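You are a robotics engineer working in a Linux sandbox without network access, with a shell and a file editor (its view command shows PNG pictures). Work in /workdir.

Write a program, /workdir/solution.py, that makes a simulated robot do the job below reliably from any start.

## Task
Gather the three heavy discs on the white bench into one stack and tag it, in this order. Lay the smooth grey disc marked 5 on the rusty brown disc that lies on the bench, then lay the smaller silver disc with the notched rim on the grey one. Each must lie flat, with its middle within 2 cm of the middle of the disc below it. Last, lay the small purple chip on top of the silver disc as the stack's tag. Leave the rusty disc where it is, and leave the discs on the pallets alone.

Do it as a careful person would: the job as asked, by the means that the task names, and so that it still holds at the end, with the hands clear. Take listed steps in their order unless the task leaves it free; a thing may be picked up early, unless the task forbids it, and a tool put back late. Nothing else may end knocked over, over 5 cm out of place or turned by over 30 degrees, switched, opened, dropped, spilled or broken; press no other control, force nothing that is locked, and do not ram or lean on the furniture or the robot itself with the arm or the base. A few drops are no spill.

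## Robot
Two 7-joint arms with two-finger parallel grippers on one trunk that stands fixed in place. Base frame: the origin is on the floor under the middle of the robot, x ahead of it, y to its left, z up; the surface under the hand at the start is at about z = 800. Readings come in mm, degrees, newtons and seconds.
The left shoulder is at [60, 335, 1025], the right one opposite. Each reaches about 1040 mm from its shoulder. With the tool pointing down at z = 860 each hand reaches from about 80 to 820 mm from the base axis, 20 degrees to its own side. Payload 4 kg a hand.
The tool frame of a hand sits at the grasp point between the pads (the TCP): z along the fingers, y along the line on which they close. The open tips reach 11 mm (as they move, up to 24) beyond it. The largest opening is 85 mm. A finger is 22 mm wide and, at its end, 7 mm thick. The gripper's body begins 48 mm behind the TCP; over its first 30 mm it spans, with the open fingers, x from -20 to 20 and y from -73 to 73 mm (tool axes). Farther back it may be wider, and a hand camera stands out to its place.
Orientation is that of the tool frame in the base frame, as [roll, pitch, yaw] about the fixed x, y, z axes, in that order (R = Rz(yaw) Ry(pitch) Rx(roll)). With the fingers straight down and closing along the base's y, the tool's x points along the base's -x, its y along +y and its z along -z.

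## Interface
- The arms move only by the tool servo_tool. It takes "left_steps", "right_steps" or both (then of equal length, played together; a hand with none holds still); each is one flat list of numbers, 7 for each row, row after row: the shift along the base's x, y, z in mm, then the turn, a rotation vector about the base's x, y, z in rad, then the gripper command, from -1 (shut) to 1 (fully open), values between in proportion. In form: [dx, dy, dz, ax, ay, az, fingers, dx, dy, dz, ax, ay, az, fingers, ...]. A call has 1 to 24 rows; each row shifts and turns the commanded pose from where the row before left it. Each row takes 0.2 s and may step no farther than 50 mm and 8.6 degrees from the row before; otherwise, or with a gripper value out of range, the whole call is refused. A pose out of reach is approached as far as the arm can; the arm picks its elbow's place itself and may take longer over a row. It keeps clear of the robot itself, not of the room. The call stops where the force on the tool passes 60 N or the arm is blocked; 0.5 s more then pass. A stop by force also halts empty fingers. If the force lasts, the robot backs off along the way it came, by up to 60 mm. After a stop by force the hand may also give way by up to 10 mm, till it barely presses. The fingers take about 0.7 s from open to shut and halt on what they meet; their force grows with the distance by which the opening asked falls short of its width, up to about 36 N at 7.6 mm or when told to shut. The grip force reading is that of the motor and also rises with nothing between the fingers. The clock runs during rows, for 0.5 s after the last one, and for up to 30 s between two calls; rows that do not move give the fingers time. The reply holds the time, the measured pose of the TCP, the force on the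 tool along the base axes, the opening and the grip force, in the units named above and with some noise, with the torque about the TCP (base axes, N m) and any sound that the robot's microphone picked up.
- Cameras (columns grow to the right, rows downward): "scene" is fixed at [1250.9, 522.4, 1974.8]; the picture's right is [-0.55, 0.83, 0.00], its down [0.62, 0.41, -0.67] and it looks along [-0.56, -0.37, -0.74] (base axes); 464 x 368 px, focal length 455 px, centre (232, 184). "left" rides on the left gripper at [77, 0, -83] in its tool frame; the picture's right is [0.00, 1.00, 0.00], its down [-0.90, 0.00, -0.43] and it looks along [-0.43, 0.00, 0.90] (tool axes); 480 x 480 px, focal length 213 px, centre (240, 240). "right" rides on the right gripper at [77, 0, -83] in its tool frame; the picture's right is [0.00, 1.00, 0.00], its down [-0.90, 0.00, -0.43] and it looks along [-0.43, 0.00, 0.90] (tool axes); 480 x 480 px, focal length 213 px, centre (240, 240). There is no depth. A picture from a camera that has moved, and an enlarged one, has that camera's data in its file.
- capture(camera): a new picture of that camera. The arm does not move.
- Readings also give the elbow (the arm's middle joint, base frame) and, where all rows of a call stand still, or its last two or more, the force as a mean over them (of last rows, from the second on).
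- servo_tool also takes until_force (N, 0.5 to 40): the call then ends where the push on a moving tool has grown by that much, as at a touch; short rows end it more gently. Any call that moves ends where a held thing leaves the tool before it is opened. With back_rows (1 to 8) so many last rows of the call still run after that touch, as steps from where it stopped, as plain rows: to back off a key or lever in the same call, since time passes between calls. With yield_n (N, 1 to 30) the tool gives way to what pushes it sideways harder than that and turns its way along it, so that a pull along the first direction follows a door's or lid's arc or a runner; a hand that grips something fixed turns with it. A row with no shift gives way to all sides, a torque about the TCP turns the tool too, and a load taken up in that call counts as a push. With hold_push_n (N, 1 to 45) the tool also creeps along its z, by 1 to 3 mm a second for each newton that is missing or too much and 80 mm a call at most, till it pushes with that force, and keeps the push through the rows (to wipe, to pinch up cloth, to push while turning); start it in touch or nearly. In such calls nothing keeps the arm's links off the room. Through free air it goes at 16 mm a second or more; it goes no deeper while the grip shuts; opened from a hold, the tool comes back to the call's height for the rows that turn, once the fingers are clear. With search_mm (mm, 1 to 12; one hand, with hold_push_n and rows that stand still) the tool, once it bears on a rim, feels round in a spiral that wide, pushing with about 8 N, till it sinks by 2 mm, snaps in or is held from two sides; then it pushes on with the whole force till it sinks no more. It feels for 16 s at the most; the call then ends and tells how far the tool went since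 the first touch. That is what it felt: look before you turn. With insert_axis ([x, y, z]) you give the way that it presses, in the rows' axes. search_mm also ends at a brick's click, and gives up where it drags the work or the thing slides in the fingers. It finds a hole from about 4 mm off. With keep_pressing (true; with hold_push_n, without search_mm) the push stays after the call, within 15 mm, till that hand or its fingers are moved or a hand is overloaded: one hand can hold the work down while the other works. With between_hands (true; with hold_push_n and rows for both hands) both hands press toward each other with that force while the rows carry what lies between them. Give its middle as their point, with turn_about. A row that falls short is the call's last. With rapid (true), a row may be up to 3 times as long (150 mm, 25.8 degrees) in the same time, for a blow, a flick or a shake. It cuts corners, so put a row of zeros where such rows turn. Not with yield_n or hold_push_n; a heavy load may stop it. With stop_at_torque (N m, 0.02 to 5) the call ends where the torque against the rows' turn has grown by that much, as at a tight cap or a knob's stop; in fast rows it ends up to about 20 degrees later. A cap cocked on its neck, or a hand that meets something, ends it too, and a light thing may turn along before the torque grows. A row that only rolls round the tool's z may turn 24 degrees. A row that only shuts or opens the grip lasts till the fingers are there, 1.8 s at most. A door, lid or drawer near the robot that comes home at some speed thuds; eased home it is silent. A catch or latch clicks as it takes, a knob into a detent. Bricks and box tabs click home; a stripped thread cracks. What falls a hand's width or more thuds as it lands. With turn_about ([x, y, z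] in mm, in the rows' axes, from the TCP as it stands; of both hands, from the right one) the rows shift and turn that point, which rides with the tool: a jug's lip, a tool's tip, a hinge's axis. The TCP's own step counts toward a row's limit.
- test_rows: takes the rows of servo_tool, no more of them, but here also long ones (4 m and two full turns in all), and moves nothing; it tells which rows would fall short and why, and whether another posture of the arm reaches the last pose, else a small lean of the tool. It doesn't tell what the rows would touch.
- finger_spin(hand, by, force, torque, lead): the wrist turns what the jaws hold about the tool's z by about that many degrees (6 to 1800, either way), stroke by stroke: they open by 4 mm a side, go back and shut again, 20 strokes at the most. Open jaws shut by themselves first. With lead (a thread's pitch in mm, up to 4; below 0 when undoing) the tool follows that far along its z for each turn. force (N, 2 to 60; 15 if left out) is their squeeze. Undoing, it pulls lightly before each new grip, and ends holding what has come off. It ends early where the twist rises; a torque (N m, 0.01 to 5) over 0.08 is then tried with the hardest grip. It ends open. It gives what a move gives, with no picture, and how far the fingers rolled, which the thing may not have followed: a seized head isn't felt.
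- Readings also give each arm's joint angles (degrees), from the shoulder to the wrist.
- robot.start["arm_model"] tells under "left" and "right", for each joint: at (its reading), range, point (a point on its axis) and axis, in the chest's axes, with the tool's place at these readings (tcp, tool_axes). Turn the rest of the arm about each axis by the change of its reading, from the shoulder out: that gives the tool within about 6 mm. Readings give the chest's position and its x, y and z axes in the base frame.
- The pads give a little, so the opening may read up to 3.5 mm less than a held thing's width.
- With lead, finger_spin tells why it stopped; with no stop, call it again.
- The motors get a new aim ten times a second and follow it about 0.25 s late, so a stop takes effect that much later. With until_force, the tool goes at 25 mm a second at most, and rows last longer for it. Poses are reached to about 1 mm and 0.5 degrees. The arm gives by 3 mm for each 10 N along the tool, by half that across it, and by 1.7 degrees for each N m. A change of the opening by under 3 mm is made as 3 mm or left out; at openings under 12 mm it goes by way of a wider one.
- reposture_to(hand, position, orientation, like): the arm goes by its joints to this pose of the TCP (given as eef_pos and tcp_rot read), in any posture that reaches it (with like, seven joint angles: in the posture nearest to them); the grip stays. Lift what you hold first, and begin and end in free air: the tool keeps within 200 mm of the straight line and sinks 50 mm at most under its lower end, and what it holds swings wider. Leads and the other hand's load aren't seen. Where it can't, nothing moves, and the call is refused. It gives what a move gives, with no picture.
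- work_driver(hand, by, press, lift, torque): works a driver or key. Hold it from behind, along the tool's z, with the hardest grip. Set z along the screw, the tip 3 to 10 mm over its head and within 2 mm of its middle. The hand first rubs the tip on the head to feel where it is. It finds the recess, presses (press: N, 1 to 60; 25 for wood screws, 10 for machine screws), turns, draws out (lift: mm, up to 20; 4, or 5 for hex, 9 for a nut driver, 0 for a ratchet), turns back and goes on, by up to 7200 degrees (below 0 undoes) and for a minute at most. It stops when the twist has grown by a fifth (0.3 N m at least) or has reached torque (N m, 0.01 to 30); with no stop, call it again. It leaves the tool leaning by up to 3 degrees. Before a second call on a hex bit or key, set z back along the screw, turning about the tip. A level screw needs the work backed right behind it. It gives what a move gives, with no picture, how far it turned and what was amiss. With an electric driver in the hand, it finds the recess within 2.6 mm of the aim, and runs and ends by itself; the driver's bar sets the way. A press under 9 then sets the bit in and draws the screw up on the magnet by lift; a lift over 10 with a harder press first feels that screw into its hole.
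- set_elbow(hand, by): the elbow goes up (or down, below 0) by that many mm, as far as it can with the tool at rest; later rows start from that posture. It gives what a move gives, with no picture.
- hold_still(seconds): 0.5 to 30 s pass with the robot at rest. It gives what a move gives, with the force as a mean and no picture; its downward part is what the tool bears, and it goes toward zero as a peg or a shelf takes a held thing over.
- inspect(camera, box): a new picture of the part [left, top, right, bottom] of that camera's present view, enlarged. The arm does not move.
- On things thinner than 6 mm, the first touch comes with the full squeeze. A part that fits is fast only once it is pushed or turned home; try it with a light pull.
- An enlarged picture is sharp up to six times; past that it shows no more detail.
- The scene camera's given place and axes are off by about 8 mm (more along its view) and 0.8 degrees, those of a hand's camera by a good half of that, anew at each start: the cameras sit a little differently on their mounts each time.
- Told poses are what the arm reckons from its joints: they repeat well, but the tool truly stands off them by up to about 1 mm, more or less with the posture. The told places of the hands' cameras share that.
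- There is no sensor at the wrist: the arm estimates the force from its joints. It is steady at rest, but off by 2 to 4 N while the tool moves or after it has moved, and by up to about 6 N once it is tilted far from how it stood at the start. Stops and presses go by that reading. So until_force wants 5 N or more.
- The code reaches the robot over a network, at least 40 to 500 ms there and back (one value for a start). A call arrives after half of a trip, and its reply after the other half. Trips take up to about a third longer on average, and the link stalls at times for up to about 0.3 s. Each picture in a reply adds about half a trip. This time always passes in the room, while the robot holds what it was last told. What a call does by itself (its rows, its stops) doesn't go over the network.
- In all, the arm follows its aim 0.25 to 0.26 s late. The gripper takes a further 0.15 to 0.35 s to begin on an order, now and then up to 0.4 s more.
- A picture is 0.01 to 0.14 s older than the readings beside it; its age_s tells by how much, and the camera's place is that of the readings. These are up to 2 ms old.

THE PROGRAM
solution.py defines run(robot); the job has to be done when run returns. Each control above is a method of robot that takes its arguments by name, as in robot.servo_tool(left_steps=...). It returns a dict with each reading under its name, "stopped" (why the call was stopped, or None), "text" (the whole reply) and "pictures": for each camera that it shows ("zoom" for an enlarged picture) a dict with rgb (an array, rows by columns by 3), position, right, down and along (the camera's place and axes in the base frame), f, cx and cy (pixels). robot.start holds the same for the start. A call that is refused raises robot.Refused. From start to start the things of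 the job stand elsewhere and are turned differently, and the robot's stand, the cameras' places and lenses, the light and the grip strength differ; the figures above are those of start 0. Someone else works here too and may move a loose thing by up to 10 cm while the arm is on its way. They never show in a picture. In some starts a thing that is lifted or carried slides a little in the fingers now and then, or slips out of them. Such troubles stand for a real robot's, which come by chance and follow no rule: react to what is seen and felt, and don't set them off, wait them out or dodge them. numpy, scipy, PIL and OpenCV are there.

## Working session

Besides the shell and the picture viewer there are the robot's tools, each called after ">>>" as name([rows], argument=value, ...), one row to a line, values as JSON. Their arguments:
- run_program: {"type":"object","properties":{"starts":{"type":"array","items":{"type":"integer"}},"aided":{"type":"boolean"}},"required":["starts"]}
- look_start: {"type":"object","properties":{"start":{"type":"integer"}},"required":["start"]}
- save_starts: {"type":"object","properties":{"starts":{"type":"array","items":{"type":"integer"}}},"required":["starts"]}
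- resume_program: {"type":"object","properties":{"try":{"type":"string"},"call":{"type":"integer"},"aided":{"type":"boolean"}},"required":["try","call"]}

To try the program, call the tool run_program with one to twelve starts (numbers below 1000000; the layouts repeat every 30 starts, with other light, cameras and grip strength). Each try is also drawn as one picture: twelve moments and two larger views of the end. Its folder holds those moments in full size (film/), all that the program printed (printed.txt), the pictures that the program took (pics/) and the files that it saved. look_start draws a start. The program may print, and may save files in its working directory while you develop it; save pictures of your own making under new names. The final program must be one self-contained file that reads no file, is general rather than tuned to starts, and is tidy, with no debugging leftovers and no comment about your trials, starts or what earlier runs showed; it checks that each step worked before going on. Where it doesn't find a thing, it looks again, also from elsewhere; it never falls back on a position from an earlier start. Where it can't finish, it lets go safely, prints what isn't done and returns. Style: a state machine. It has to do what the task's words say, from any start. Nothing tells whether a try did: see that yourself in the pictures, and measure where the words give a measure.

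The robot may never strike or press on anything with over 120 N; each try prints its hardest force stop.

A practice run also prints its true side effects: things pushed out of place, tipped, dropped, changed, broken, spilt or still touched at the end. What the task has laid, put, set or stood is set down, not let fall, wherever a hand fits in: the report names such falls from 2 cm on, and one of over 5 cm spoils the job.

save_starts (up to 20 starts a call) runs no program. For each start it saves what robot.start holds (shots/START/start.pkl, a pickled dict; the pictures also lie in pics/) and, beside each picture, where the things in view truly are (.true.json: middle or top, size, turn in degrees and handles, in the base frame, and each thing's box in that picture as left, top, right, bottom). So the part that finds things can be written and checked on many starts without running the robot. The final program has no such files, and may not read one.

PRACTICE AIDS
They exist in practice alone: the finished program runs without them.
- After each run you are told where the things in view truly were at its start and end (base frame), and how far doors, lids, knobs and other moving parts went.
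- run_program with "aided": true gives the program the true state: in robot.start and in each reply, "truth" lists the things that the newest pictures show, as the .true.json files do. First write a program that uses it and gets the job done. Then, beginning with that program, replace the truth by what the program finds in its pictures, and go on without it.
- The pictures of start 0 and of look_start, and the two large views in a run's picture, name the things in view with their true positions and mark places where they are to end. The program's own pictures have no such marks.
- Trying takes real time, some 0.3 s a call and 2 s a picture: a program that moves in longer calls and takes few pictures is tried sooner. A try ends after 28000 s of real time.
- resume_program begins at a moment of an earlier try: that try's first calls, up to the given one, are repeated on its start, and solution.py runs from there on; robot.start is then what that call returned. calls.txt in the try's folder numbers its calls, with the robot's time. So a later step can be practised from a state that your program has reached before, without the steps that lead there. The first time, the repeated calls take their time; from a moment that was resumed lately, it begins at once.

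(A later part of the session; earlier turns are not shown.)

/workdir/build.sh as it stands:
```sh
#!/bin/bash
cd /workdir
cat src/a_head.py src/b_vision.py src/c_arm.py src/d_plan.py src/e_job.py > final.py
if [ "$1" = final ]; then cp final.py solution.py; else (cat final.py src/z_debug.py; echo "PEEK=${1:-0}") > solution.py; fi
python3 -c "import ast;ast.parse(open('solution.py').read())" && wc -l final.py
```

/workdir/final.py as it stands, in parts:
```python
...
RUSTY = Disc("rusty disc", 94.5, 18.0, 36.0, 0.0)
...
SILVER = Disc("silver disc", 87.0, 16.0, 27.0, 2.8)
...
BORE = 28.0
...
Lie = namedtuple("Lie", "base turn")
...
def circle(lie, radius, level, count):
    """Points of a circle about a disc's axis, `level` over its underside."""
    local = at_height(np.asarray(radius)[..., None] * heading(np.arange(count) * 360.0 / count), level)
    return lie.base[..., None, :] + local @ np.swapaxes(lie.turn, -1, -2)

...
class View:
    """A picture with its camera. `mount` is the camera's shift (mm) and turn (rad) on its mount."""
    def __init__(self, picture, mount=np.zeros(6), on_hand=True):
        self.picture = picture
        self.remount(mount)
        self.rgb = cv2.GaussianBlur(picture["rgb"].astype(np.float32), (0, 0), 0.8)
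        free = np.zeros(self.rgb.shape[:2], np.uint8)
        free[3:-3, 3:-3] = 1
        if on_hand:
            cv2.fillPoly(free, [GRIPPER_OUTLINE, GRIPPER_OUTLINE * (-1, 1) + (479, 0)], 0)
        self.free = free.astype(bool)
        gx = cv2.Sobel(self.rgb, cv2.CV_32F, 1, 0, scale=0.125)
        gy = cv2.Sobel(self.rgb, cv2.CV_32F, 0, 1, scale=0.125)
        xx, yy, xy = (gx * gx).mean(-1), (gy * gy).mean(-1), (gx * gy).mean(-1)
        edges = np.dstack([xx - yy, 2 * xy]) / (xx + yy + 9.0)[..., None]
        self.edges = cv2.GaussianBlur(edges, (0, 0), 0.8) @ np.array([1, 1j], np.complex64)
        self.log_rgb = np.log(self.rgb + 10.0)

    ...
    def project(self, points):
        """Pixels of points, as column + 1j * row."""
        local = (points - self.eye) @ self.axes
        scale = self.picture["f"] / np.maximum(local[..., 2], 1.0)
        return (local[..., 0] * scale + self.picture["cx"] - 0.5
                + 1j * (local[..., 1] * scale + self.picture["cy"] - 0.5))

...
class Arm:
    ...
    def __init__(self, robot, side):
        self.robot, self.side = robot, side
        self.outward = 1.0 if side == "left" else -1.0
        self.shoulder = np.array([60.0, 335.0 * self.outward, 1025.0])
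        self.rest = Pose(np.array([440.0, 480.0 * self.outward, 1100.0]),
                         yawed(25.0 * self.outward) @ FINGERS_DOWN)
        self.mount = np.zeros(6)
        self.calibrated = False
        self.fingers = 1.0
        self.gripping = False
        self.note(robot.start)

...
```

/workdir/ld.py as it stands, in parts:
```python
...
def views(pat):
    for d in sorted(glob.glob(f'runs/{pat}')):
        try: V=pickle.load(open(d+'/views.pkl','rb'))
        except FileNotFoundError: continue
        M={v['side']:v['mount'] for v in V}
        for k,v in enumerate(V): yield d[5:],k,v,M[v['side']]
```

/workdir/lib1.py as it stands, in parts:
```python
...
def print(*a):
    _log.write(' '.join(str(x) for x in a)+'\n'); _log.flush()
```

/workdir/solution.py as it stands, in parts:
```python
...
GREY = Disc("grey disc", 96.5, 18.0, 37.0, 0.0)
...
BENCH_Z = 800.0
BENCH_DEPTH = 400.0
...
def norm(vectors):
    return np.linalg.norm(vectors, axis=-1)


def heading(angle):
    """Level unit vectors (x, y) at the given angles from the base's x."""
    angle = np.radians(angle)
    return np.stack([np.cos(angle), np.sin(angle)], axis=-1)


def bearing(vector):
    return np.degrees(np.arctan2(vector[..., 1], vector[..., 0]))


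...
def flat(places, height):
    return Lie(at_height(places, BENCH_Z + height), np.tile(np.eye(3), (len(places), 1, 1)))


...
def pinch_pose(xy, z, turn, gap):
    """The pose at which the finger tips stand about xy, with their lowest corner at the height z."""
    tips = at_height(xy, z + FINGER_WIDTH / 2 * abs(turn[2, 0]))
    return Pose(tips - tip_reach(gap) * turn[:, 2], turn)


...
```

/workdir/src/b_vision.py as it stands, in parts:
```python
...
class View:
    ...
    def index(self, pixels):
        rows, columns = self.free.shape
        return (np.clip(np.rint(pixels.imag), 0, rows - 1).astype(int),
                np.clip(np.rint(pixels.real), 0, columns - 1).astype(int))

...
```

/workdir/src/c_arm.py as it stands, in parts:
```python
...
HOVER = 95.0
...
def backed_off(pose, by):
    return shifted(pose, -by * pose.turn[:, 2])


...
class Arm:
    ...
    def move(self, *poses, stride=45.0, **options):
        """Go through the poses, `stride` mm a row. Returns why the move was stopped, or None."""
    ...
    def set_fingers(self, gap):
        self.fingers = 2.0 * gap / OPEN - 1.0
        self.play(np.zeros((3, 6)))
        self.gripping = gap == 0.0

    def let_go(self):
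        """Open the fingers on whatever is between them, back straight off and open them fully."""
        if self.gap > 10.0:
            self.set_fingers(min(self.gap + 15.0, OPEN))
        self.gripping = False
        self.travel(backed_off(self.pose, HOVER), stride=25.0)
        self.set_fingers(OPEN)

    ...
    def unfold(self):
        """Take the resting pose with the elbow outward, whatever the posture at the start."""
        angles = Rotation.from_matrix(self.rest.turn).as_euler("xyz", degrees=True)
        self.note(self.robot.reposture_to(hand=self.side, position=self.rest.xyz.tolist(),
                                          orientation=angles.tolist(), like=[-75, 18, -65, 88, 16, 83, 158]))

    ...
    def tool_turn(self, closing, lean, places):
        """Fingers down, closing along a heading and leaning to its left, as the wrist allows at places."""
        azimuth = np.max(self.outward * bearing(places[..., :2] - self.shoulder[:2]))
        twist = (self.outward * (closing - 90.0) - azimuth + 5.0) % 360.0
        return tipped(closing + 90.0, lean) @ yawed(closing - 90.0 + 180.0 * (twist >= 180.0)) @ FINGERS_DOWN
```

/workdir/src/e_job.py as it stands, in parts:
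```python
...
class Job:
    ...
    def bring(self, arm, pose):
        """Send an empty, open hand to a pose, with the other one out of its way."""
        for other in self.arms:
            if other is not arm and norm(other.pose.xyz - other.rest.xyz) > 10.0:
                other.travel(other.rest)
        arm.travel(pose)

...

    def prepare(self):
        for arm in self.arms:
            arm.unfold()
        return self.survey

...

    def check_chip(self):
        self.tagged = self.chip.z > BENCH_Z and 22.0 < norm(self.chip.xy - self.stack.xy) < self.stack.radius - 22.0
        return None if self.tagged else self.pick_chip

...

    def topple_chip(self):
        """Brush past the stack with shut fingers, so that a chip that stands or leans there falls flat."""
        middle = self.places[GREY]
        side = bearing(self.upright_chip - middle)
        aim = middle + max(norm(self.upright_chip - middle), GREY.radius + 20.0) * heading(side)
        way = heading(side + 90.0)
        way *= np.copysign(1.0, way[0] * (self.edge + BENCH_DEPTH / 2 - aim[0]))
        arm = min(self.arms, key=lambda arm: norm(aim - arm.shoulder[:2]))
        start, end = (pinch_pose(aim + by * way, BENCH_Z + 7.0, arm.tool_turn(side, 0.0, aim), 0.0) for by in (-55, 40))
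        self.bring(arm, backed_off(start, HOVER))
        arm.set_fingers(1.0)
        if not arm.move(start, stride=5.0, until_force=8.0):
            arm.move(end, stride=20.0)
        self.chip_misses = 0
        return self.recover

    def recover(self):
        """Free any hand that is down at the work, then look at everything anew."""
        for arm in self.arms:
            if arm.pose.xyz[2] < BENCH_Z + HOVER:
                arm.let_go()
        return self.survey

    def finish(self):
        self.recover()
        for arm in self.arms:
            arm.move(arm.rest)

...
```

```bash
cd /workdir; awk '/^LEAN 1/{p=1} /^SLIDE 1/{p=0} p' runs/028_start356/log.txt | cut -c1-250 | sed 's/ q [^ ]*//; s/| tur.*//; s/| pla.*//; s/stopped in row//; s/; the comm.*//' | head -64; echo; awk '/^LEAN 1/{p=1} /^SLIDE 1/{p=0} p' runs/025_start356/log.txt | cut -c1-170 | sed 's/ q [^ ]*//; s/| pla.*//'
```

```text
LEAN 1 t84 rust 534,135 grey 475,-81 silv 585,-498
    plan right side 93 lean 0 8 0.7
    look 14 right 473,-22,912 | ste 476,-80,809 t0 | rus 533,133,809 t0 
      saw grey 0.87 476,-80 err -0.5,-0.2,0.0
      r t92 p 473.0,-19.9,849.4 e 0.4,0.2,0.1 er -0.0,0.2,-0.1 F -0,0,1 T -0.1,-0.0,0.1 g 85.2/0 
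      r t95 p 473.0,-19.5,817.4 e 0.4,0.6,0.1 er -0.1,-0.2,-0.1 F -0,0,0 T -0.2,0.0,0.2 g 85.2/0 
      r t96 p 472.9,-19.9,817.6 e -0.1,-0.4,0.2 er -0.3,-0.0,-0.1 F -0,-0,0 T 0.1,0.1,0.0 g 71.2/22 
      r t99 p 471.9,-27.2,848.5 e -1.0,-1.1,-3.8 er 0.9,0.1,0.0 F -1,-2,-27 T 0.4,-0.2,-0.0 g 71.2/23 
      r t102 p 470.5,3.4,850.7 e 0.8,-37.3,-1.6 er 0.8,-0.1,0.0 F -1,1,0 T -0.2,-0.0,-0.0 g 72.0/0  7 (right hand): the force on the tool changed by as much as was asked
      r t103 p 470.6,2.9,849.1 e 0.1,-0.5,-1.6 er -0.1,0.1,-0.1 F -1,1,1 T -0.2,0.0,0.0 g 0.0/18 
    look 15 right 470,-12,941 | ste 474,-50,809 t0 | rus 533,133,809 t0 
      saw rust 0.83 533,132 err -0.4,-1.3,0.0
      saw grey 0.89 474,-50 err -0.2,-0.1,0.0
STAGE 1 t107 rust 533,132 grey 474,-50 silv 585,-498
    plan left side 270 lean 0 20 -0.3
    look 16 left 473,-111,912 | ste 474,-50,809 t0 | rus 533,133,809 t0 
      saw grey 0.89 475,-48 err 1.4,1.8,0.0
      l t121 p 475.6,-108.2,849.4 e 0.2,0.1,0.1 er 0.2,0.1,-0.0 F -1,-0,1 T -0.1,-0.2,0.0 g 85.2/0 
      l t123 p 474.9,-108.5,817.1 e -0.5,-0.2,-0.2 er -0.4,-0.2,-0.0 F 1,-1,2 T -0.1,0.2,-0.1 g 85.2/0 
      l t125 p 474.7,-110.0,817.8 e -0.2,-1.5,0.7 er 0.1,-0.2,0.2 F 1,-7,3 T 0.5,0.2,0.1 g 70.8/23 
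      l t130 p 479.4,-134.0,816.5 e 3.5,9.0,-0.8 er 0.7,0.1,0.3 F -0,12,6 T 0.3,0.3,-0.1 g 70.4/21 
      l t131 p 478.0,-139.3,816.6 e 5.6,9.7,-1.5 er 0.7,-0.0,0.0 F 2,11,1 T -0.1,-0.1,-0.1 g 70.4/22 
      l t132 p 477.9,-139.6,816.6 e 5.5,9.4,-1.5 er 0.8,0.1,-0.0 F 3,11,3 T 0.4,0.2,-0.1 g 70.4/22 
      l t133 p 477.9,-139.6,816.7 e 0.0,-0.2,-0.6 er 0.7,0.1,-0.1 F -0,-4,1 T 0.2,-0.1,0.0 g 70.4/21 
      l t135 p 478.3,-138.3,816.7 e 0.4,1.1,-0.6 er 0.2,0.3,-0.1 F -1,-1,2 T -0.1,-0.1,-0.1 g 85.2/0 
    look 17 left 479,-137,911 | ste 478,-79,809 t0 | rus 533,133,809 t0 
      saw grey 0.86 479,-77 err 0.8,1.6,0.0
STAGE 1 t138 rust 533,132 grey 479,-77 silv 585,-498
LEAN 1 t138 rust 533,132 grey 479,-77 silv 585,-498
    plan right side 94 lean 0 8 0.9
    look 18 right 474,-18,912 | ste 478,-79,809 t0 | rus 533,133,809 t0 
      saw grey 0.88 477,-79 err -0.8,-0.2,0.0
      r t150 p 472.8,-19.0,849.4 e -0.0,0.3,0.1 er -0.1,0.1,-0.1 F -1,0,0 T -0.1,-0.1,0.1 g 85.2/0 
      r t153 p 472.0,-19.0,817.1 e -0.8,0.3,-0.2 er -0.1,0.1,0.0 F 0,0,-0 T -0.1,0.1,0.2 g 85.2/0 
      r t154 p 473.1,-18.9,817.7 e 1.1,0.1,0.6 er 0.1,-0.2,-0.2 F 3,0,0 T 0.1,-0.0,0.2 g 71.2/23 
      r t157 p 471.7,-27.4,847.7 e -1.6,-2.1,-4.8 er 0.8,0.7,0.2 F -0,-3,-28 T 0.6,0.0,0.1 g 71.2/23 
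      r t158 p 473.5,-25.9,847.6 e -1.4,-2.8,-4.9 er 0.6,0.8,-0.2 F -2,-4,-28 T 0.5,0.0,-0.1 g 71.2/23 
      r t160 p 471.5,-16.0,848.0 e 2.8,-52.9,-4.5 er -0.0,0.7,0.0 F -3,5,-20 T -0.2,-0.3,0.1 g 71.2/23  2 (right hand): the force on the tool changed by as much as was asked
      r t161 p 471.5,-16.0,848.0 e 0.0,0.0,0.0 er 0.0,0.0,0.0 F -3,5,-21 T -0.2,-0.3,0.1 g 71.2/23 
      r t163 p 470.9,-13.9,827.1 e -0.1,-0.9,9.8 er 1.5,0.0,-0.4 F -6,-1,-1 T 0.3,-0.0,0.0 g 71.2/23 
      r t165 p 470.9,-13.8,827.4 e -0.1,-0.8,10.1 er 1.3,-0.0,-0.4 F -1,1,0 T -0.2,-0.1,0.1 g 85.2/0 
    look 19 right 472,-19,922 | ste 476,-74,809 t0 | rus 533,133,809 t0 
      saw rust 0.84 533,131 err 0.2,-1.6,0.0
      saw grey 0.89 475,-74 err -0.7,0.2,0.0
STAGE 1 t168 rust 533,131 grey 475,-74 silv 585,-498
LEAN 1 t168 rust 533,131 grey 475,-74 silv 585,-498
    plan right side 93 lean 0 8 0.9
    look 20 right 472,-14,913 | ste 476,-74,809 t0 | rus 533,133,809 t0 
      saw grey 0.85 475,-74 err -0.9,-0.1,0.0
      r t174 p 471.4,-13.7,849.1 e -0.4,0.4,-0.2 er 0.1,0.3,0.2 F 0,1,-1 T -0.1,0.0,0.1 g 85.2/0 
      r t176 p 472.9,-14.1,817.5 e 1.1,-0.0,0.2 er -0.1,-0.1,0.2 F -0,1,0 T -0.2,0.0,-0.0 g 85.2/0 
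      r t178 p 472.3,-13.7,817.9 e -0.6,0.4,0.4 er -0.4,0.1,-0.8 F -1,2,1 T -0.9,0.0,-0.7 g 70.8/22 
      r t181 p 471.8,-21.9,848.4 e -0.4,-1.9,-3.9 er 1.1,0.6,-0.0 F -2,-1,-28 T 0.2,-0.0,-0.4 g 70.8/23 
      r t184 p 468.9,34.6,848.7 e -0.2,-2.6,-3.6 er 0.6,0.4,0.4 F -1,-4,-26 T 0.2,-0.1,0.0 g 70.8/22 
      r t186 p 468.9,34.7,848.7 e -0.2,-2.5,-3.6 er 0.5,0.4,0.4 F -1,-4,-26 T 0.2,-0.1,0.0 g 70.8/23 
      r t187 p 467.1,37.1,840.3 e -1.0,1.2,6.9 er 0.1,-0.1,0.2 F -2,0,-9 T -0.1,0.1,-0.1 g 70.8/22 
      r t190 p 467.1,36.9,840.8 e -1.0,1.0,7.4 er 0.4,0.3,0.3 F -1,1,0 T -0.2,-0.1,0.1 g 85.2/0 
    look 21 right 464,26,936 | ste 472,-21,820 t6 | rus 533,133,809 t0 
      saw rust 0.71 533,132 err -0.5,-1.3,0.0
      saw grey 0.88 472,-20 err -0.3,-0.1,-0.6

LEAN 1 t88 rust 534,135 grey 476,-81 silv 585,-498
    plan right side 93 lean 0 8 0.8
    look 14 right 473,-20,912
      saw grey 0.87 476,-80 err None
      r t97 p 473.1,-20.7,849.4 e 0.1,-0.5,0.1 er -0.1,0.1,-0.0 F -0,0,-0 T -0.1,-0.1,0.0 g 85.2/0 
      r t100 p 472.8,-19.6,817.8 e -0.2,0.6,0.5 er -0.1,0.1,0.1 F -1,1,1 T -0.2,-0.1,0.1 g 85.2/0 
      r t101 p 472.7,-19.6,818.0 e -0.1,0.0,0.2 er -0.3,0.1,-0.2 F -1,0,1 T 0.2,-0.0,-0.0 g 71.2/23 
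      r t104 p 472.6,-27.9,848.7 e -0.7,-1.7,-3.6 er 0.9,-0.1,-0.0 F -2,-2,-28 T 0.5,-0.1,-0.2 g 71.2/23 
      r t108 p 469.6,39.4,848.5 e -0.4,-1.0,-3.8 er 0.0,0.2,-0.0 F -1,-4,-25 T -0.1,-0.2,0.0 g 71.2/23 
      r t109 p 469.7,39.4,848.6 e -0.3,-1.0,-3.7 er 0.0,0.2,-0.0 F -1,-4,-25 T -0.1,-0.2,-0.0 g 71.2/23 
      r t110 p 468.5,41.0,842.6 e -0.1,0.6,9.1 er 0.3,-0.1,-0.2 F -3,-3,-0 T -0.4,0.1,-0.3 g 71.2/23 
      r t113 p 468.4,41.1,843.0 e -0.2,0.7,9.5 er 0.5,0.1,0.0 F -1,1,1 T -0.2,-0.1,0.1 g 84.8/0 
    look 15 right 465,32,938
      saw rust 0.76 532,131 err None
      saw grey 0.89 472,-16 err None
```

```bash
cd /workdir; cat > slips.py <<'E'
import sys,glob,re
rows=[]
for pat in sys.argv[1:]:
  for d in sorted(glob.glob(f'runs/{pat}*')):
    txt=open(d+'/log.txt').read(); blocks=re.split(r'\n(?=[A-Z])',txt); out=[]
    g=sorted(int(m[1]) for m in re.finditer(r'g (?:6\d|7[01])\.\d/(\d\d+)',txt)); 
    for b in blocks:
        n=b.split()[0]
        if n in('LEAN','SLIDE','LAY_CHIP') and re.search(r'g \d+\.\d/[1-9]\d',b):
            lost=bool(re.search(r'g 0\.0/|held thi',b)); bump='force on the tool changed' in b and n!='LAY_CHIP'
            out.append({'LEAN':'L','SLIDE':'S','LAY_CHIP':'c'}[n]+('!' if lost else '?' if bump else ''))
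    rows.append((g[len(g)//2],d[5:].replace('start',''),' '.join(out)))
for r in sorted(rows): print(*r)
E
python3 slips.py 020 021 025 027 028
```

```text
20 025_350 L S L S c
20 025_354 L S L S c
21 020_1 L S L S c
21 020_46 L S L S c
21 025_347 L! L S L! L S c
22 021_72 L S L S c
22 028_356 L! L? L S L L S c
23 025_356 L S L S c
25 025_357 L S L S c
26 020_21 L S L S c
26 021_73 L S L S c
26 025_359 L! L S L S c
27 020_23 L S L S c
27 021_71 L S L S c
29 021_68 L S L S c
29 025_355 L! L! L S L S c
29 025_358 L S L! L S c
31 021_66 L! S L S! S
32 021_60 L S L S c
32 025_352 L S L S c
33 021_64 L! S! S L S c
35 021_70 L S L! S c
35 025_349 L S L S c
35 027_349 L S L
35 028_349 L S L L S c
36 025_344 L S L S c
36 028_344 L S L L S c
37 021_62 L S! S L S c
37 021_67 L S L S c
37 021_75 L S L S c
38 025_348 L S L S c
38 027_348 L S L S c
39 020_39 L S L S c
41 020_35 L S L S c
42 021_63 L S L S c
```

```bash
cd /workdir; python3 - <<'E'
p='src/e_job.py'; s=open(p).read()
old=s[s.index("    def topple_chip(self):"):s.index("    def recover(self):")]
new='''    def topple_chip(self):
        """Brush past the stack with shut fingers, so that a chip that stands or leans there falls flat."""
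        away = self.upright_chip - self.places[GREY]
        aim = self.places[GREY] + max(norm(away), GREY.radius + 20.0) * heading(bearing(away))
        way = heading(bearing(away) + 90.0)
        if way[0] * (self.edge + BENCH_DEPTH / 2 - aim[0]) < 0.0:
            way = -way
        arm = min(self.arms, key=lambda arm: norm(aim - arm.shoulder[:2]))
        turn = arm.tool_turn(bearing(away), 0.0, aim)
        start, end = (pinch_pose(aim + by * way, BENCH_Z + 7.0, turn, 0.0) for by in (-55.0, 40.0))
        self.bring(arm, backed_off(start, HOVER))
        arm.set_fingers(0.0)
        if not arm.move(start, stride=5.0, until_force=8.0):
            arm.move(end, stride=20.0)
        arm.let_go()
        self.chip_misses = 0
        return self.survey

'''
s=s.replace(old,new)
s=s.replace('''    def prepare(self):
''','''    def prepare(self):
        """Put both arms into a known posture, clear of the bench."""
''')
s=s.replace('''    def check_chip(self):
''','''    def check_chip(self):
        """The job is done once the chip is seen lying on the ring of the stack's top."""
''')
s=s.replace('''    def finish(self):
''','''    # -- ending

    def finish(self):
        """Leave both hands open and clear of the work."""
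''')
open(p,'w').write(s)
p='src/c_arm.py'; s=open(p).read()
s=s.replace("whatever the posture at the start","whatever the arm's present posture"); open(p,'w').write(s)
p='src/b_vision.py'; s=open(p).read()
if not s.startswith('\n\n'): s='\n'+s
open(p,'w').write(s)
E
./build.sh final; python3 -m pyflakes solution.py; python3 -m pycodestyle --max-line-length=120 solution.py | head; awk 'length>120{print FILENAME": "FNR": "length}' solution.py; python3 - <<'E'
import ast,re,collections
src=open('/workdir/solution.py').read(); t=ast.parse(src)
names=collections.Counter(re.findall(r'[A-Za-z_][A-Za-z_0-9]*',src))
print('once:',[n.name for n in ast.walk(t) if isinstance(n,(ast.FunctionDef,ast.ClassDef)) and names[n.name]<2],[n.id for n in ast.walk(t) if isinstance(n,ast.Name) and names[n.id]<2 and isinstance(n.ctx,ast.Store)],[a.name for n in ast.walk(t) if isinstance(n,ast.ImportFrom) for a in n.names if names[a.name]<2])
print(re.findall(r'\n\n\n\n+.*',src), re.findall(r'[^\n]\n\n# ----.*',src))
E
grep -n -i -E "trial|start |starts|debug|run[s ]" solution.py | cut -c1-140
```

```text
1130 final.py
once: ['run'] [] []
[] []
73:    return norm(start + np.clip(share, 0, 1)[..., None] * span - point)
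161:        """For each point of closed curves, how well an edge runs along there, and if it is in sight."""
242:    def circles(trial):
243:        return Lie(lie.base + at_height(trial[:2], 0.0), lie.turn), edge_radii(disc) + trial[2:]
250:            lambda trial: np.append(radial_errors(view, edges, *circles(trial), disc.height), 0.3 * trial),
296:    def misses(trial):
297:        lie = resting(disc, xy + trial[6:8], None)
299:            view.remount(trial[:6])
300:        return np.concatenate([radial_errors(view, sighting.edges, lie, edge_radii(disc) + trial[8:], disc.height)
304:    fit = least_squares(lambda trial: np.append(misses(trial), 1.5 * trial / spread),
631:    start = resting(disc, xy, stack)
671:        least[0] = min(distance, norm(start - other.xy)) - 0.5
python3.13: No module named pyflakes
python3.13: No module named pycodestyle
```

```bash
cd /workdir; sed -i 's/\btrial\b/guess/g' src/b_vision.py; ./build.sh final; awk 'length>120' solution.py; cp solution.py cand_029.py; python3 -c "
import random; random.seed(5)
L=list(range(30)); random.shuffle(L); print([30*random.randrange(40,33000)+l for l in L+L[:6]])"
```

```text
1130 final.py
[314974, 142646, 274033, 875762, 250300, 261189, 4709, 11664, 412992, 424847, 327298, 328506, 569985, 617868, 392241, 403803, 358355, 388261, 754627, 588644, 43590, 711316, 816950, 327507, 287662, 519895, 129251, 653663, 593678, 7849, 665524, 131006, 610603, 699842, 602950, 946389]
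```

>>> run_program(starts=[314974,142646,274033,875762,250300,261189,4709,11664,412992,424847,327298,328506], aided=false)

```text
start 314974: the program ran to its end; ended at 282 s after 148 calls; force stops 0; side effects: none; picture: runs/029_start314974/film.png
truly, at the start (base frame, mm): steel disc middle [652.0, -152.0, 809.0], turned -77.0 degrees; rusty disc middle [623.0, 160.0, 809.0], turned -177.0 degrees; turned disc middle [545.0, -499.0, 808.0], turned -7.0 degrees; plastic chip middle [716.0, 552.0, 801.0], turned -24.0 degrees
truly, at the end (base frame, mm): steel disc middle [621.0, 155.0, 828.0], turned -80.0 degrees; rusty disc middle [623.0, 160.0, 809.0], turned -177.0 degrees; turned disc middle [623.0, 151.0, 845.0], turned -11.0 degrees; plastic chip middle [631.0, 186.0, 854.0], turned -24.0 degrees; bore plug middle [530.0, 690.0, 857.0], turned -90.0 degrees; lot card middle [480.0, -680.0, 800.0], its own corners [[439.0, -619.0, 800.0], [445.0, -745.0, 800.0], [521.0, -742.0, 800.0], [514.0, -615.0, 801.0]], 100% lying open; ink pad middle [600.0, -690.0, 808.0], turned 0.0 degrees; demagnetiser switch middle [709.0, -661.0, 839.0], turned to 8.0 degrees (shut 8.0, open -8.0); brush pot middle [520.0, 820.0, 855.0], turned -90.0 degrees
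truly, parts that move: demagnetiser switch turns from 8 (shut) to -8 (open) degrees: 8 at the start, 8 to 8 on the way, 8 at the end; magnet knob turns from -55 (shut) to 55 (open) degrees: -55 at the start, -55 to -55 on the way, -55 at the end
The discs are stacked and tagged.

start 142646: the program ran to its end; ended at 256 s after 138 calls; force stops 0; side effects: none; picture: runs/029_start142646/film.png
truly, at the start (base frame, mm): steel disc middle [671.0, -146.0, 809.0], turned -36.0 degrees; rusty disc middle [533.0, 133.0, 809.0], turned -82.0 degrees; turned disc middle [586.0, -497.0, 808.0], turned -165.0 degrees; plastic chip middle [517.0, 357.0, 801.0], turned 133.0 degrees
truly, at the end (base frame, mm): steel disc middle [533.0, 132.0, 828.0], turned -39.0 degrees; rusty disc middle [533.0, 133.0, 809.0], turned -82.0 degrees; turned disc middle [532.0, 129.0, 845.0], turned -162.0 degrees; plastic chip middle [531.0, 165.0, 854.0], turned 132.0 degrees; lot card middle [480.0, -680.0, 800.0], its own corners [[439.0, -619.0, 800.0], [445.0, -745.0, 800.0], [521.0, -742.0, 800.0], [514.0, -615.0, 801.0]], 100% lying open; ink pad middle [600.0, -690.0, 808.0], turned 0.0 degrees; demagnetiser switch middle [709.0, -661.0, 839.0], turned to 8.0 degrees (shut 8.0, open -8.0); brush pot middle [520.0, 820.0, 855.0], turned -90.0 degrees
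truly, parts that move: demagnetiser switch turns from 8 (shut) to -8 (open) degrees: 8 at the start, 8 to 8 on the way, 8 at the end
The discs are stacked and tagged.

start 274033: the program ran to its end; ended at 293 s after 155 calls; force stops 0; side effects: none; picture: runs/029_start274033/film.png
truly, at the start (base frame, mm): steel disc middle [584.0, -118.0, 809.0], turned 28.0 degrees; rusty disc middle [557.0, 162.0, 809.0], turned 93.0 degrees; turned disc middle [613.0, -417.0, 808.0], turned -165.0 degrees; plastic chip middle [562.0, 367.0, 801.0], turned -136.0 degrees
truly, at the end (base frame, mm): steel disc middle [556.0, 164.0, 828.0], turned 28.0 degrees; rusty disc middle [557.0, 162.0, 809.0], turned 93.0 degrees; turned disc middle [557.0, 161.0, 845.0], turned -169.0 degrees; plastic chip middle [573.0, 194.0, 854.0], turned -130.0 degrees; bore plug middle [580.0, 690.0, 857.0], turned -90.0 degrees; lot card middle [530.0, -680.0, 800.0], its own corners [[489.0, -619.0, 800.0], [495.0, -745.0, 800.0], [571.0, -742.0, 800.0], [564.0, -615.0, 801.0]], 100% lying open; ink pad middle [650.0, -690.0, 808.0], turned 0.0 degrees; brush pot middle [570.0, 820.0, 855.0], turned -90.0 degrees
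truly, parts that move: demagnetiser switch turns from 8 (shut) to -8 (open) degrees: 8 at the start, 8 to 8 on the way, 8 at the end; magnet knob turns from -55 (shut) to 55 (open) degrees: -55 at the start, -55 to -55 on the way, -55 at the end
Setback: the fingers did not close on the chip.
The discs are stacked and tagged.

start 875762: the program ran to its end; ended at 264 s after 136 calls; force stops 0; side effects: none; picture: runs/029_start875762/film.png
truly, at the start (base frame, mm): steel disc middle [678.0, -163.0, 809.0], turned -178.0 degrees; rusty disc middle [531.0, 123.0, 809.0], turned 116.0 degrees; turned disc middle [553.0, -440.0, 808.0], turned -105.0 degrees; plastic chip middle [767.0, 471.0, 801.0], turned 142.0 degrees; lot card middle [480.0, -680.0, 800.0], its own corners [[439.0, -619.0, 800.0], [445.0, -745.0, 800.0], [521.0, -741.0, 800.0], [515.0, -615.0, 801.0]], 100% lying open; ink pad middle [600.0, -690.0, 808.0], turned 0.0 degrees; lot card middle [480.0, -840.0, 801.0], its own corners [[444.0, -775.0, 800.0], [440.0, -902.0, 800.0], [516.0, -905.0, 800.0], [520.0, -778.0, 800.0]], 100% lying open
truly, at the end (base frame, mm): steel disc middle [530.0, 124.0, 828.0], turned -174.0 degrees; rusty disc middle [531.0, 123.0, 809.0], turned 116.0 degrees; turned disc middle [531.0, 126.0, 845.0], turned -104.0 degrees; plastic chip middle [554.0, 155.0, 854.0], turned 142.0 degrees; lot card middle [480.0, -680.0, 800.0], its own corners [[439.0, -619.0, 800.0], [445.0, -745.0, 800.0], [521.0, -741.0, 800.0], [515.0, -615.0, 801.0]], 100% lying open; ink pad middle [600.0, -690.0, 808.0], turned 0.0 degrees; demagnetiser switch middle [710.0, -661.0, 839.0], turned to 8.0 degrees (shut 8.0, open -8.0)
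truly, parts that move: demagnetiser switch turns from 8 (shut) to -8 (open) degrees: 8 at the start, 8 to 8 on the way, 8 at the end; magnet knob turns from -55 (shut) to 55 (open) degrees: -55 at the start, -55 to -55 on the way, -55 at the end
The discs are stacked and tagged.

start 250300: the program ran to its end; ended at 384 s after 201 calls; force stops 0; side effects: none; picture: runs/029_start250300/film.png
truly, at the start (base frame, mm): steel disc middle [518.0, -189.0, 809.0], turned -129.0 degrees; rusty disc middle [559.0, 125.0, 809.0], turned 36.0 degrees; turned disc middle [538.0, -507.0, 808.0], turned 175.0 degrees; plastic chip middle [640.0, 432.0, 801.0], turned -80.0 degrees
truly, at the end (base frame, mm): steel disc middle [559.0, 127.0, 828.0], turned -127.0 degrees; rusty disc middle [559.0, 125.0, 809.0], turned 36.0 degrees; turned disc middle [562.0, 126.0, 845.0], turned 172.0 degrees; plastic chip middle [572.0, 161.0, 854.0], turned -81.0 degrees; bore plug middle [530.0, 640.0, 857.0], turned -90.0 degrees; lot card middle [480.0, -730.0, 800.0], its own corners [[439.0, -669.0, 800.0], [445.0, -795.0, 800.0], [521.0, -792.0, 800.0], [514.0, -665.0, 801.0]], 100% lying open; magnet knob middle [691.0, 701.0, 833.0], turned to -55.0 degrees (shut -55.0, open 55.0); ink pad middle [600.0, -740.0, 808.0], turned 0.0 degrees; demagnetiser switch middle [709.0, -711.0, 839.0], turned to 8.0 degrees (shut 8.0, open -8.0); hand magnet middle [730.0, 700.0, 868.0], turned -90.0 degrees
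truly, parts that move: demagnetiser switch turns from 8 (shut) to -8 (open) degrees: 8 at the start, 8 to 8 on the way, 8 at the end; magnet knob turns from -55 (shut) to 55 (open) degrees: -55 at the start, -55 to -55 on the way, -55 at the end
Setback: the chip slipped out.
The discs are stacked and tagged.

start 261189: the program ran to its end; ended at 265 s after 142 calls; force stops 0; side effects: none; picture: runs/029_start261189/film.png
truly, at the start (base frame, mm): steel disc middle [749.0, -136.0, 809.0], turned -157.0 degrees; rusty disc middle [680.0, 120.0, 809.0], turned -90.0 degrees; turned disc middle [729.0, -410.0, 808.0], turned 16.0 degrees; plastic chip middle [520.0, 375.0, 801.0], turned -70.0 degrees
truly, at the end (base frame, mm): steel disc middle [683.0, 113.0, 828.0], turned -161.0 degrees; rusty disc middle [680.0, 120.0, 809.0], turned -90.0 degrees; turned disc middle [686.0, 113.0, 845.0], turned 11.0 degrees; plastic chip middle [668.0, 144.0, 854.0], turned -70.0 degrees; lot card middle [530.0, -680.0, 800.0], its own corners [[489.0, -619.0, 800.0], [495.0, -745.0, 800.0], [571.0, -742.0, 800.0], [564.0, -615.0, 801.0]], 100% lying open; ink pad middle [650.0, -690.0, 808.0], turned 0.0 degrees; demagnetiser switch middle [759.0, -661.0, 839.0], turned to 8.0 degrees (shut 8.0, open -8.0)
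truly, parts that move: demagnetiser switch turns from 8 (shut) to -8 (open) degrees: 8 at the start, 8 to 8 on the way, 8 at the end
The discs are stacked and tagged.

start 4709: the program ran to its end; ended at 369 s after 184 calls; force stops 0; side effects: none; picture: runs/029_start4709/film.png
truly, at the start (base frame, mm): steel disc middle [594.0, -139.0, 809.0], turned 139.0 degrees; rusty disc middle [497.0, 146.0, 809.0], turned 76.0 degrees; turned disc middle [481.0, -464.0, 808.0], turned -8.0 degrees; plastic chip middle [583.0, 518.0, 801.0], turned -135.0 degrees
truly, at the end (base frame, mm): steel disc middle [501.0, 146.0, 828.0], turned 140.0 degrees; rusty disc middle [497.0, 147.0, 809.0], turned 76.0 degrees; turned disc middle [501.0, 148.0, 845.0], turned -7.0 degrees; plastic chip middle [517.0, 178.0, 854.0], turned -102.0 degrees; bore plug middle [480.0, 690.0, 857.0], turned -90.0 degrees; lot card middle [430.0, -680.0, 800.0], its own corners [[389.0, -619.0, 800.0], [395.0, -745.0, 800.0], [471.0, -742.0, 800.0], [464.0, -615.0, 801.0]], 100% lying open; demagnetiser switch middle [659.0, -661.0, 839.0], turned to 8.0 degrees (shut 8.0, open -8.0); ink pad middle [550.0, -690.0, 808.0], turned 0.0 degrees
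truly, parts that move: magnet knob turns from -55 (shut) to 55 (open) degrees: -55 at the start, -55 to -55 on the way, -55 at the end; demagnetiser switch turns from 8 (shut) to -8 (open) degrees: 8 at the start, 8 to 8 on the way, 8 at the end
Setback: the chip slipped out.
The discs are stacked and tagged.

start 11664: the program ran to its end; ended at 271 s after 155 calls; force stops 0; side effects: none; picture: runs/029_start11664/film.png
truly, at the start (base frame, mm): steel disc middle [673.0, -184.0, 809.0], turned 22.0 degrees; rusty disc middle [588.0, 87.0, 809.0], turned 93.0 degrees; turned disc middle [645.0, -460.0, 808.0], turned 44.0 degrees; plastic chip middle [489.0, 562.0, 801.0], turned 16.0 degrees
truly, at the end (base frame, mm): steel disc middle [588.0, 91.0, 828.0], turned 24.0 degrees; rusty disc middle [588.0, 87.0, 809.0], turned 93.0 degrees; turned disc middle [589.0, 93.0, 845.0], turned 44.0 degrees; plastic chip middle [582.0, 128.0, 854.0], turned 18.0 degrees; bore plug middle [530.0, 690.0, 857.0], turned -90.0 degrees; lot card middle [480.0, -680.0, 800.0], its own corners [[439.0, -619.0, 800.0], [445.0, -745.0, 800.0], [521.0, -742.0, 800.0], [514.0, -615.0, 801.0]], 100% lying open; ink pad middle [600.0, -690.0, 808.0], turned 0.0 degrees; demagnetiser switch middle [709.0, -661.0, 839.0], turned to 8.0 degrees (shut 8.0, open -8.0)
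truly, parts that move: demagnetiser switch turns from 8 (shut) to -8 (open) degrees: 8 at the start, 8 to 8 on the way, 8 at the end; magnet knob turns from -55 (shut) to 55 (open) degrees: -55 at the start, -55 to -55 on the way, -55 at the end
Setback: the chip slipped out.
The discs are stacked and tagged.

start 412992: the program ran to its end; ended at 301 s after 154 calls; force stops 0; side effects: none; picture: runs/029_start412992/film.png
truly, at the start (base frame, mm): steel disc middle [607.0, -224.0, 809.0], turned 95.0 degrees; rusty disc middle [611.0, 101.0, 809.0], turned -52.0 degrees; turned disc middle [604.0, -521.0, 808.0], turned 112.0 degrees; plastic chip middle [761.0, 332.0, 801.0], turned -60.0 degrees
truly, at the end (base frame, mm): steel disc middle [613.0, 103.0, 828.0], turned 97.0 degrees; rusty disc middle [612.0, 102.0, 809.0], turned -52.0 degrees; turned disc middle [615.0, 104.0, 845.0], turned 113.0 degrees; plastic chip middle [636.0, 134.0, 854.0], turned -58.0 degrees; bore plug middle [530.0, 640.0, 857.0], turned -90.0 degrees; oiling brush middle [520.0, 798.0, 909.0], turned -90.0 degrees; lot card middle [480.0, -730.0, 800.0], its own corners [[439.0, -669.0, 800.0], [445.0, -795.0, 800.0], [521.0, -792.0, 800.0], [514.0, -665.0, 801.0]], 100% lying open; brush pot middle [520.0, 770.0, 855.0], turned -90.0 degrees; magnet knob middle [691.0, 701.0, 833.0], turned to -55.0 degrees (shut -55.0, open 55.0); ink pad middle [600.0, -740.0, 808.0], turned 0.0 degrees; demagnetiser switch middle [709.0, -711.0, 839.0], turned to 8.0 degrees (shut 8.0, open -8.0); hand magnet middle [730.0, 700.0, 868.0], turned -90.0 degrees
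truly, parts that move: magnet knob turns from -55 (shut) to 55 (open) degrees: -55 at the start, -55 to -55 on the way, -55 at the end; demagnetiser switch turns from 8 (shut) to -8 (open) degrees: 8 at the start, 8 to 8 on the way, 8 at the end
Setback: the chip slipped out.
The discs are stacked and tagged.

start 424847: the program ran to its end; ended at 322 s after 158 calls; force stops 0; side effects: none; picture: runs/029_start424847/film.png
truly, at the start (base frame, mm): steel disc middle [504.0, -82.0, 809.0], turned 2.0 degrees; rusty disc middle [555.0, 172.0, 809.0], turned -126.0 degrees; turned disc middle [539.0, -405.0, 808.0], turned 86.0 degrees; plastic chip middle [481.0, 551.0, 801.0], turned 24.0 degrees; bore plug middle [530.0, 690.0, 857.0], turned -90.0 degrees
truly, at the end (base frame, mm): steel disc middle [555.0, 175.0, 828.0], turned -1.0 degrees; rusty disc middle [555.0, 172.0, 809.0], turned -126.0 degrees; turned disc middle [557.0, 176.0, 845.0], turned 81.0 degrees; plastic chip middle [553.0, 213.0, 854.0], turned 30.0 degrees; bore plug middle [530.0, 690.0, 857.0], turned -90.0 degrees; lot card middle [480.0, -680.0, 800.0], its own corners [[439.0, -619.0, 800.0], [445.0, -745.0, 800.0], [521.0, -741.0, 800.0], [515.0, -615.0, 801.0]], 100% lying open; ink pad middle [600.0, -690.0, 808.0], turned 0.0 degrees; demagnetiser switch middle [710.0, -661.0, 839.0], turned to 8.0 degrees (shut 8.0, open -8.0); brush pot middle [520.0, 820.0, 855.0], turned -90.0 degrees
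truly, parts that move: demagnetiser switch turns from 8 (shut) to -8 (open) degrees: 8 at the start, 8 to 8 on the way, 8 at the end; magnet knob turns from -55 (shut) to 55 (open) degrees: -55 at the start, -55 to -55 on the way, -55 at the end
Setback: the fingers did not close on the chip.
The discs are stacked and tagged.

start 327298: the program ran to its end; ended at 482 s after 204 calls; force stops 0; side effects: none; picture: runs/029_start327298/film.png
truly, at the start (base frame, mm): steel disc middle [742.0, -142.0, 809.0], turned 102.0 degrees; rusty disc middle [648.0, 164.0, 809.0], turned -32.0 degrees; turned disc middle [667.0, -364.0, 808.0], turned 1.0 degrees; plastic chip middle [537.0, 523.0, 801.0], turned -52.0 degrees; lot card middle [530.0, -680.0, 800.0], its own corners [[489.0, -619.0, 800.0], [495.0, -745.0, 800.0], [571.0, -742.0, 800.0], [564.0, -615.0, 801.0]], 100% lying open
truly, at the end (base frame, mm): steel disc middle [644.0, 166.0, 828.0], turned 102.0 degrees; rusty disc middle [649.0, 165.0, 809.0], turned -32.0 degrees; turned disc middle [643.0, 168.0, 845.0], turned 7.0 degrees; plastic chip middle [631.0, 202.0, 854.0], turned -51.0 degrees; bore plug middle [580.0, 690.0, 857.0], turned -90.0 degrees; lot card middle [530.0, -680.0, 800.0], its own corners [[489.0, -619.0, 800.0], [495.0, -745.0, 800.0], [571.0, -742.0, 800.0], [564.0, -615.0, 801.0]], 100% lying open; ink pad middle [650.0, -690.0, 808.0], turned 0.0 degrees; brush pot middle [570.0, 820.0, 855.0], turned -90.0 degrees
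truly, parts that move: demagnetiser switch turns from 8 (shut) to -8 (open) degrees: 8 at the start, 8 to 8 on the way, 8 at the end
Setback: the grey disc is not where it was.
Setback: the grey disc is not where it was.
Setback: the grey disc is not where it was.
Setback: the grey disc is not where it was.
Setback: the grey disc is not where it was.
Setback: the grey disc is not where it was.
Setback: the grey disc is not where it was.
The discs are stacked and tagged.

start 328506: the program ran to its end; ended at 273 s after 144 calls; force stops 0; side effects: none; picture: runs/029_start328506/film.png
truly, at the start (base frame, mm): steel disc middle [490.0, -94.0, 809.0], turned -164.0 degrees; rusty disc middle [513.0, 162.0, 809.0], turned 170.0 degrees; turned disc middle [533.0, -365.0, 808.0], turned -48.0 degrees; plastic chip middle [609.0, 410.0, 801.0], turned 88.0 degrees
truly, at the end (base frame, mm): steel disc middle [517.0, 162.0, 828.0], turned -162.0 degrees; rusty disc middle [513.0, 162.0, 809.0], turned 170.0 degrees; turned disc middle [520.0, 162.0, 845.0], turned -51.0 degrees; plastic chip middle [534.0, 196.0, 854.0], turned 88.0 degrees; lot card middle [430.0, -680.0, 800.0], its own corners [[389.0, -619.0, 800.0], [395.0, -745.0, 800.0], [471.0, -741.0, 800.0], [465.0, -615.0, 801.0]], 100% lying open; demagnetiser switch middle [660.0, -661.0, 839.0], turned to 8.0 degrees (shut 8.0, open -8.0); ink pad middle [550.0, -690.0, 808.0], turned 0.0 degrees
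truly, parts that move: magnet knob turns from -55 (shut) to 55 (open) degrees: -55 at the start, -55 to -55 on the way, -55 at the end; demagnetiser switch turns from 8 (shut) to -8 (open) degrees: 8 at the start, 8 to 8 on the way, 8 at the end
The discs are stacked and tagged.
```

```bash
cd /workdir; ls runs/029_start327298/pics | grep png | tr '\n' ' '; cat runs/029_start327298/pics/$(ls runs/029_start327298/pics | grep json | sed -n 12p) | head -c 600
```

```text
000_left.png 000_right.png 000_scene.png 005_left.png 009_right.png 013_left.png 015_left.png 018_left.png 021_left.png 023_left.png 027_right.png 030_right.png 032_right.png 035_right.png 037_right.png 041_right.png 056_right.png 061_left.png 064_left.png 068_right.png 073_left.png 091_left.png 094_left.png 097_left.png 100_right.png 105_left.png 108_left.png 111_right.png 116_left.png 118_left.png 122_right.png 127_left.png 129_left.png 132_right.png 137_left.png 153_left.png 155_left.png 158_right.png 162_right.png 176_right.png 179_right.png 192_right.png 197_left.png 199_left.png 202_right.png 207_left.png 222_left.png 224_left.png 239_left.png {"position": [581.3, -185.0, 1082.7], "right": [-0.2784, 0.9605, -0.0007], "down": [0.8664, 0.2514, 0.4314], "along": [0.4145, 0.1195, -0.9022], "f": 212.8, "cx": 240.0, "cy": 240.0, "age_s": 0.018}
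```

```bash
cd /workdir; cat > pv.py <<'E'
import sys
from PIL import Image,ImageDraw
d=sys.argv[2]; ims=[]
for n in sys.argv[3:]:
    im=Image.open(f'runs/{d}/pics/{n}.png').convert('RGB'); ImageDraw.Draw(im).text((4,4),n,fill=(255,255,0)); ims.append(im)
c=int(sys.argv[1]); M=Image.new('RGB',(480*c,480*((len(ims)+c-1)//c)))
for k,i in enumerate(ims): M.paste(i,(k%c*480,k//c*480))
M.save('pics/m.png')
E
python3 pv.py 3 029_start327298 056_right 061_left 073_left 091_left 094_left 137_left
```

```text
(no output)
```

View /workdir/pics/m.png

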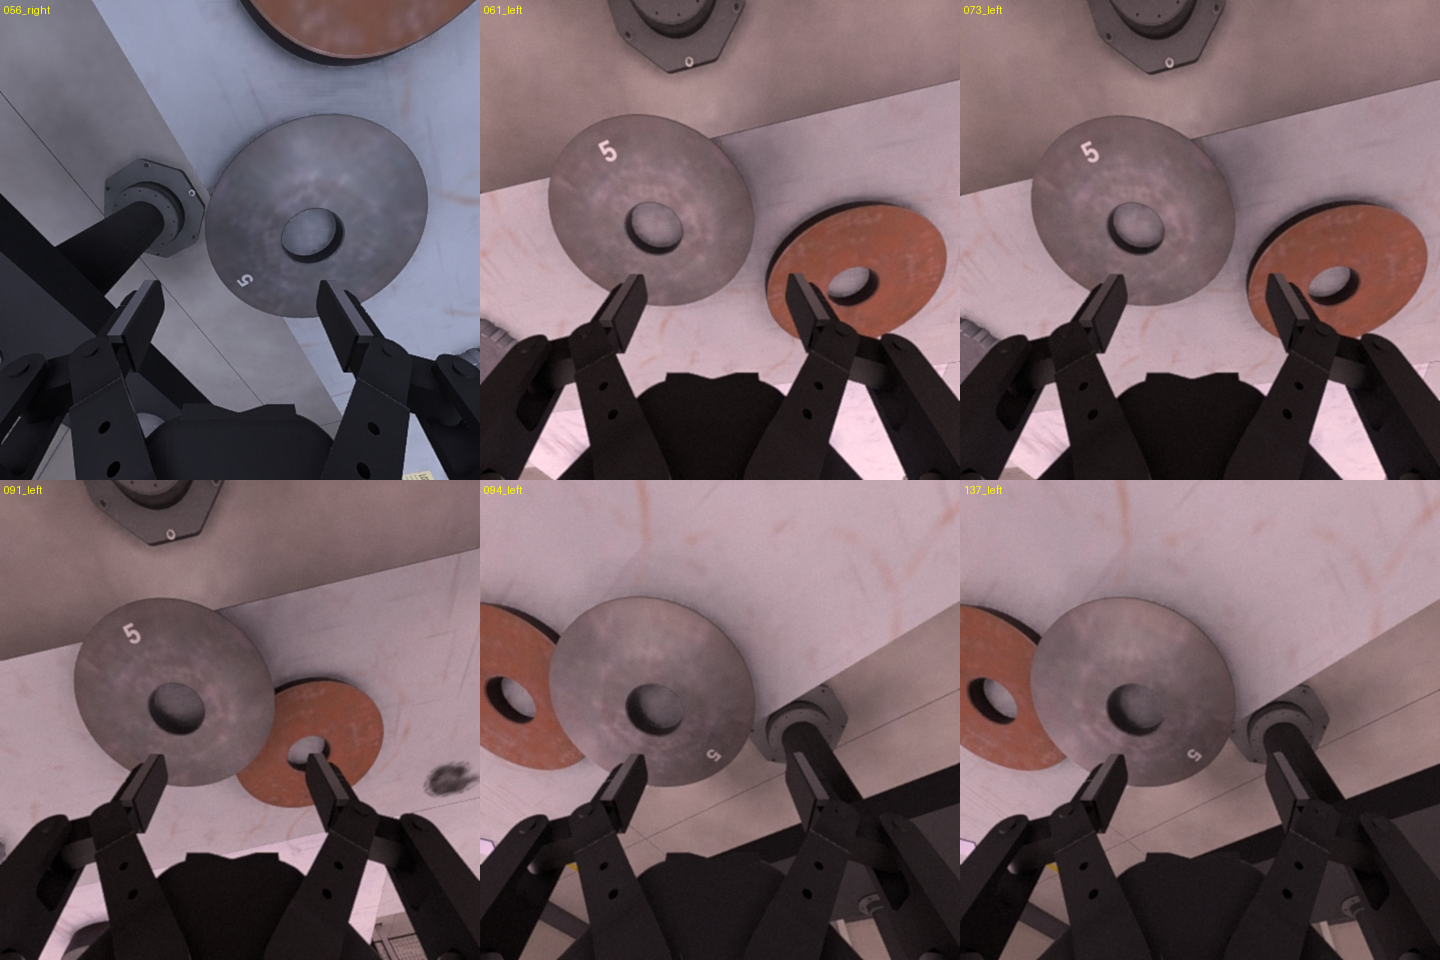

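```bash
cd /workdir; cat > col.py <<'E'
import pickle,glob,json
from PIL import Image
exec(open('final.py').read())
N={RUSTY:'rusty disc',GREY:'steel disc',SILVER:'turned disc'}
R={d:[] for d in N}
def add(view,T,tag):
    rg=view.log_rgb[...,0]-view.log_rgb[...,1]; med=np.median(rg[view.free])
    for d in N:
        t=T.get(N[d])
        if not t or t.get('tilt',0)>1: continue
        if any(o is not t and o['name'] in N.values() and norm(np.array(o['centre'][:2])-t['centre'][:2])<190 and o['centre'][2]>t['centre'][2]+5 for o in T.values()): continue
        lie=Lie(np.array(t['centre'])-[0,0,d.height/2],np.eye(3))
        idx=view.index(view.project(circle(lie,(d.radius+BORE)/2,d.height,16))); ok=view.free[idx]
        if ok.sum()>=14: v=rg[idx][ok]; R[d].append((np.percentile(v,35 if d is RUSTY else 65),med,tag))
for f in glob.glob('runs/02[0178]*/views.pkl'):
    for k,v in enumerate(pickle.load(open(f,'rb'))):
        if v['state'] in('survey','calibrate','stage','lean') : add(View(v['pic'],v['mount']),v['truth'],f[5:-10]+':%d'%k)
for d in N:
    a=np.array([r[:2] for r in R[d]]); print(d.name,len(a),'abs',np.percentile(a[:,0],[0,2,50,98,100]).round(2),'rel',np.percentile(a[:,0]-a[:,1],[0,2,50,98,100]).round(2),'med',np.percentile(a[:,1],[0,50,100]).round(2))
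for n,px in (('094_left',[(110,170),(230,200),(170,140),(130,260),(20,150),(60,270)]),('061_left',[(110,190),(230,200),(170,150),(430,250)])):
    im=np.array(Image.open(f'runs/029_start327298/pics/{n}.png').convert('RGB')); p=json.load(open(f'runs/029_start327298/pics/{n}.json')); p={k:np.array(v) for k,v in p.items()}; p['rgb']=im
    view=View(p); rg=view.log_rgb[...,0]-view.log_rgb[...,1]; print(n,np.median(rg[view.free]).round(2),[rg[y,x].round(2) for x,y in px])
E
python3 col.py | sed 's/np.float32//g'
```

```text
rusty disc 150 abs [0.28 0.28 0.34 0.39 0.4 ] rel [0.29 0.29 0.32 0.34 0.35] med [-0.04  0.02  0.09]
grey disc 265 abs [0.01 0.01 0.05 0.11 0.12] rel [-0.01 -0.01  0.02  0.04  0.04] med [-0.02  0.03  0.12]
silver disc 115 abs [-0.02 -0.01  0.03  0.08  0.1 ] rel [-0.08 -0.03 -0.    0.02  0.02] med [-0.01  0.03  0.09]
094_left 0.16 [(0.18), (0.19), (0.2), (0.2), (0.52), (0.51)]
061_left 0.18 [(0.17), (0.17), (0.19), (0.51)]
```

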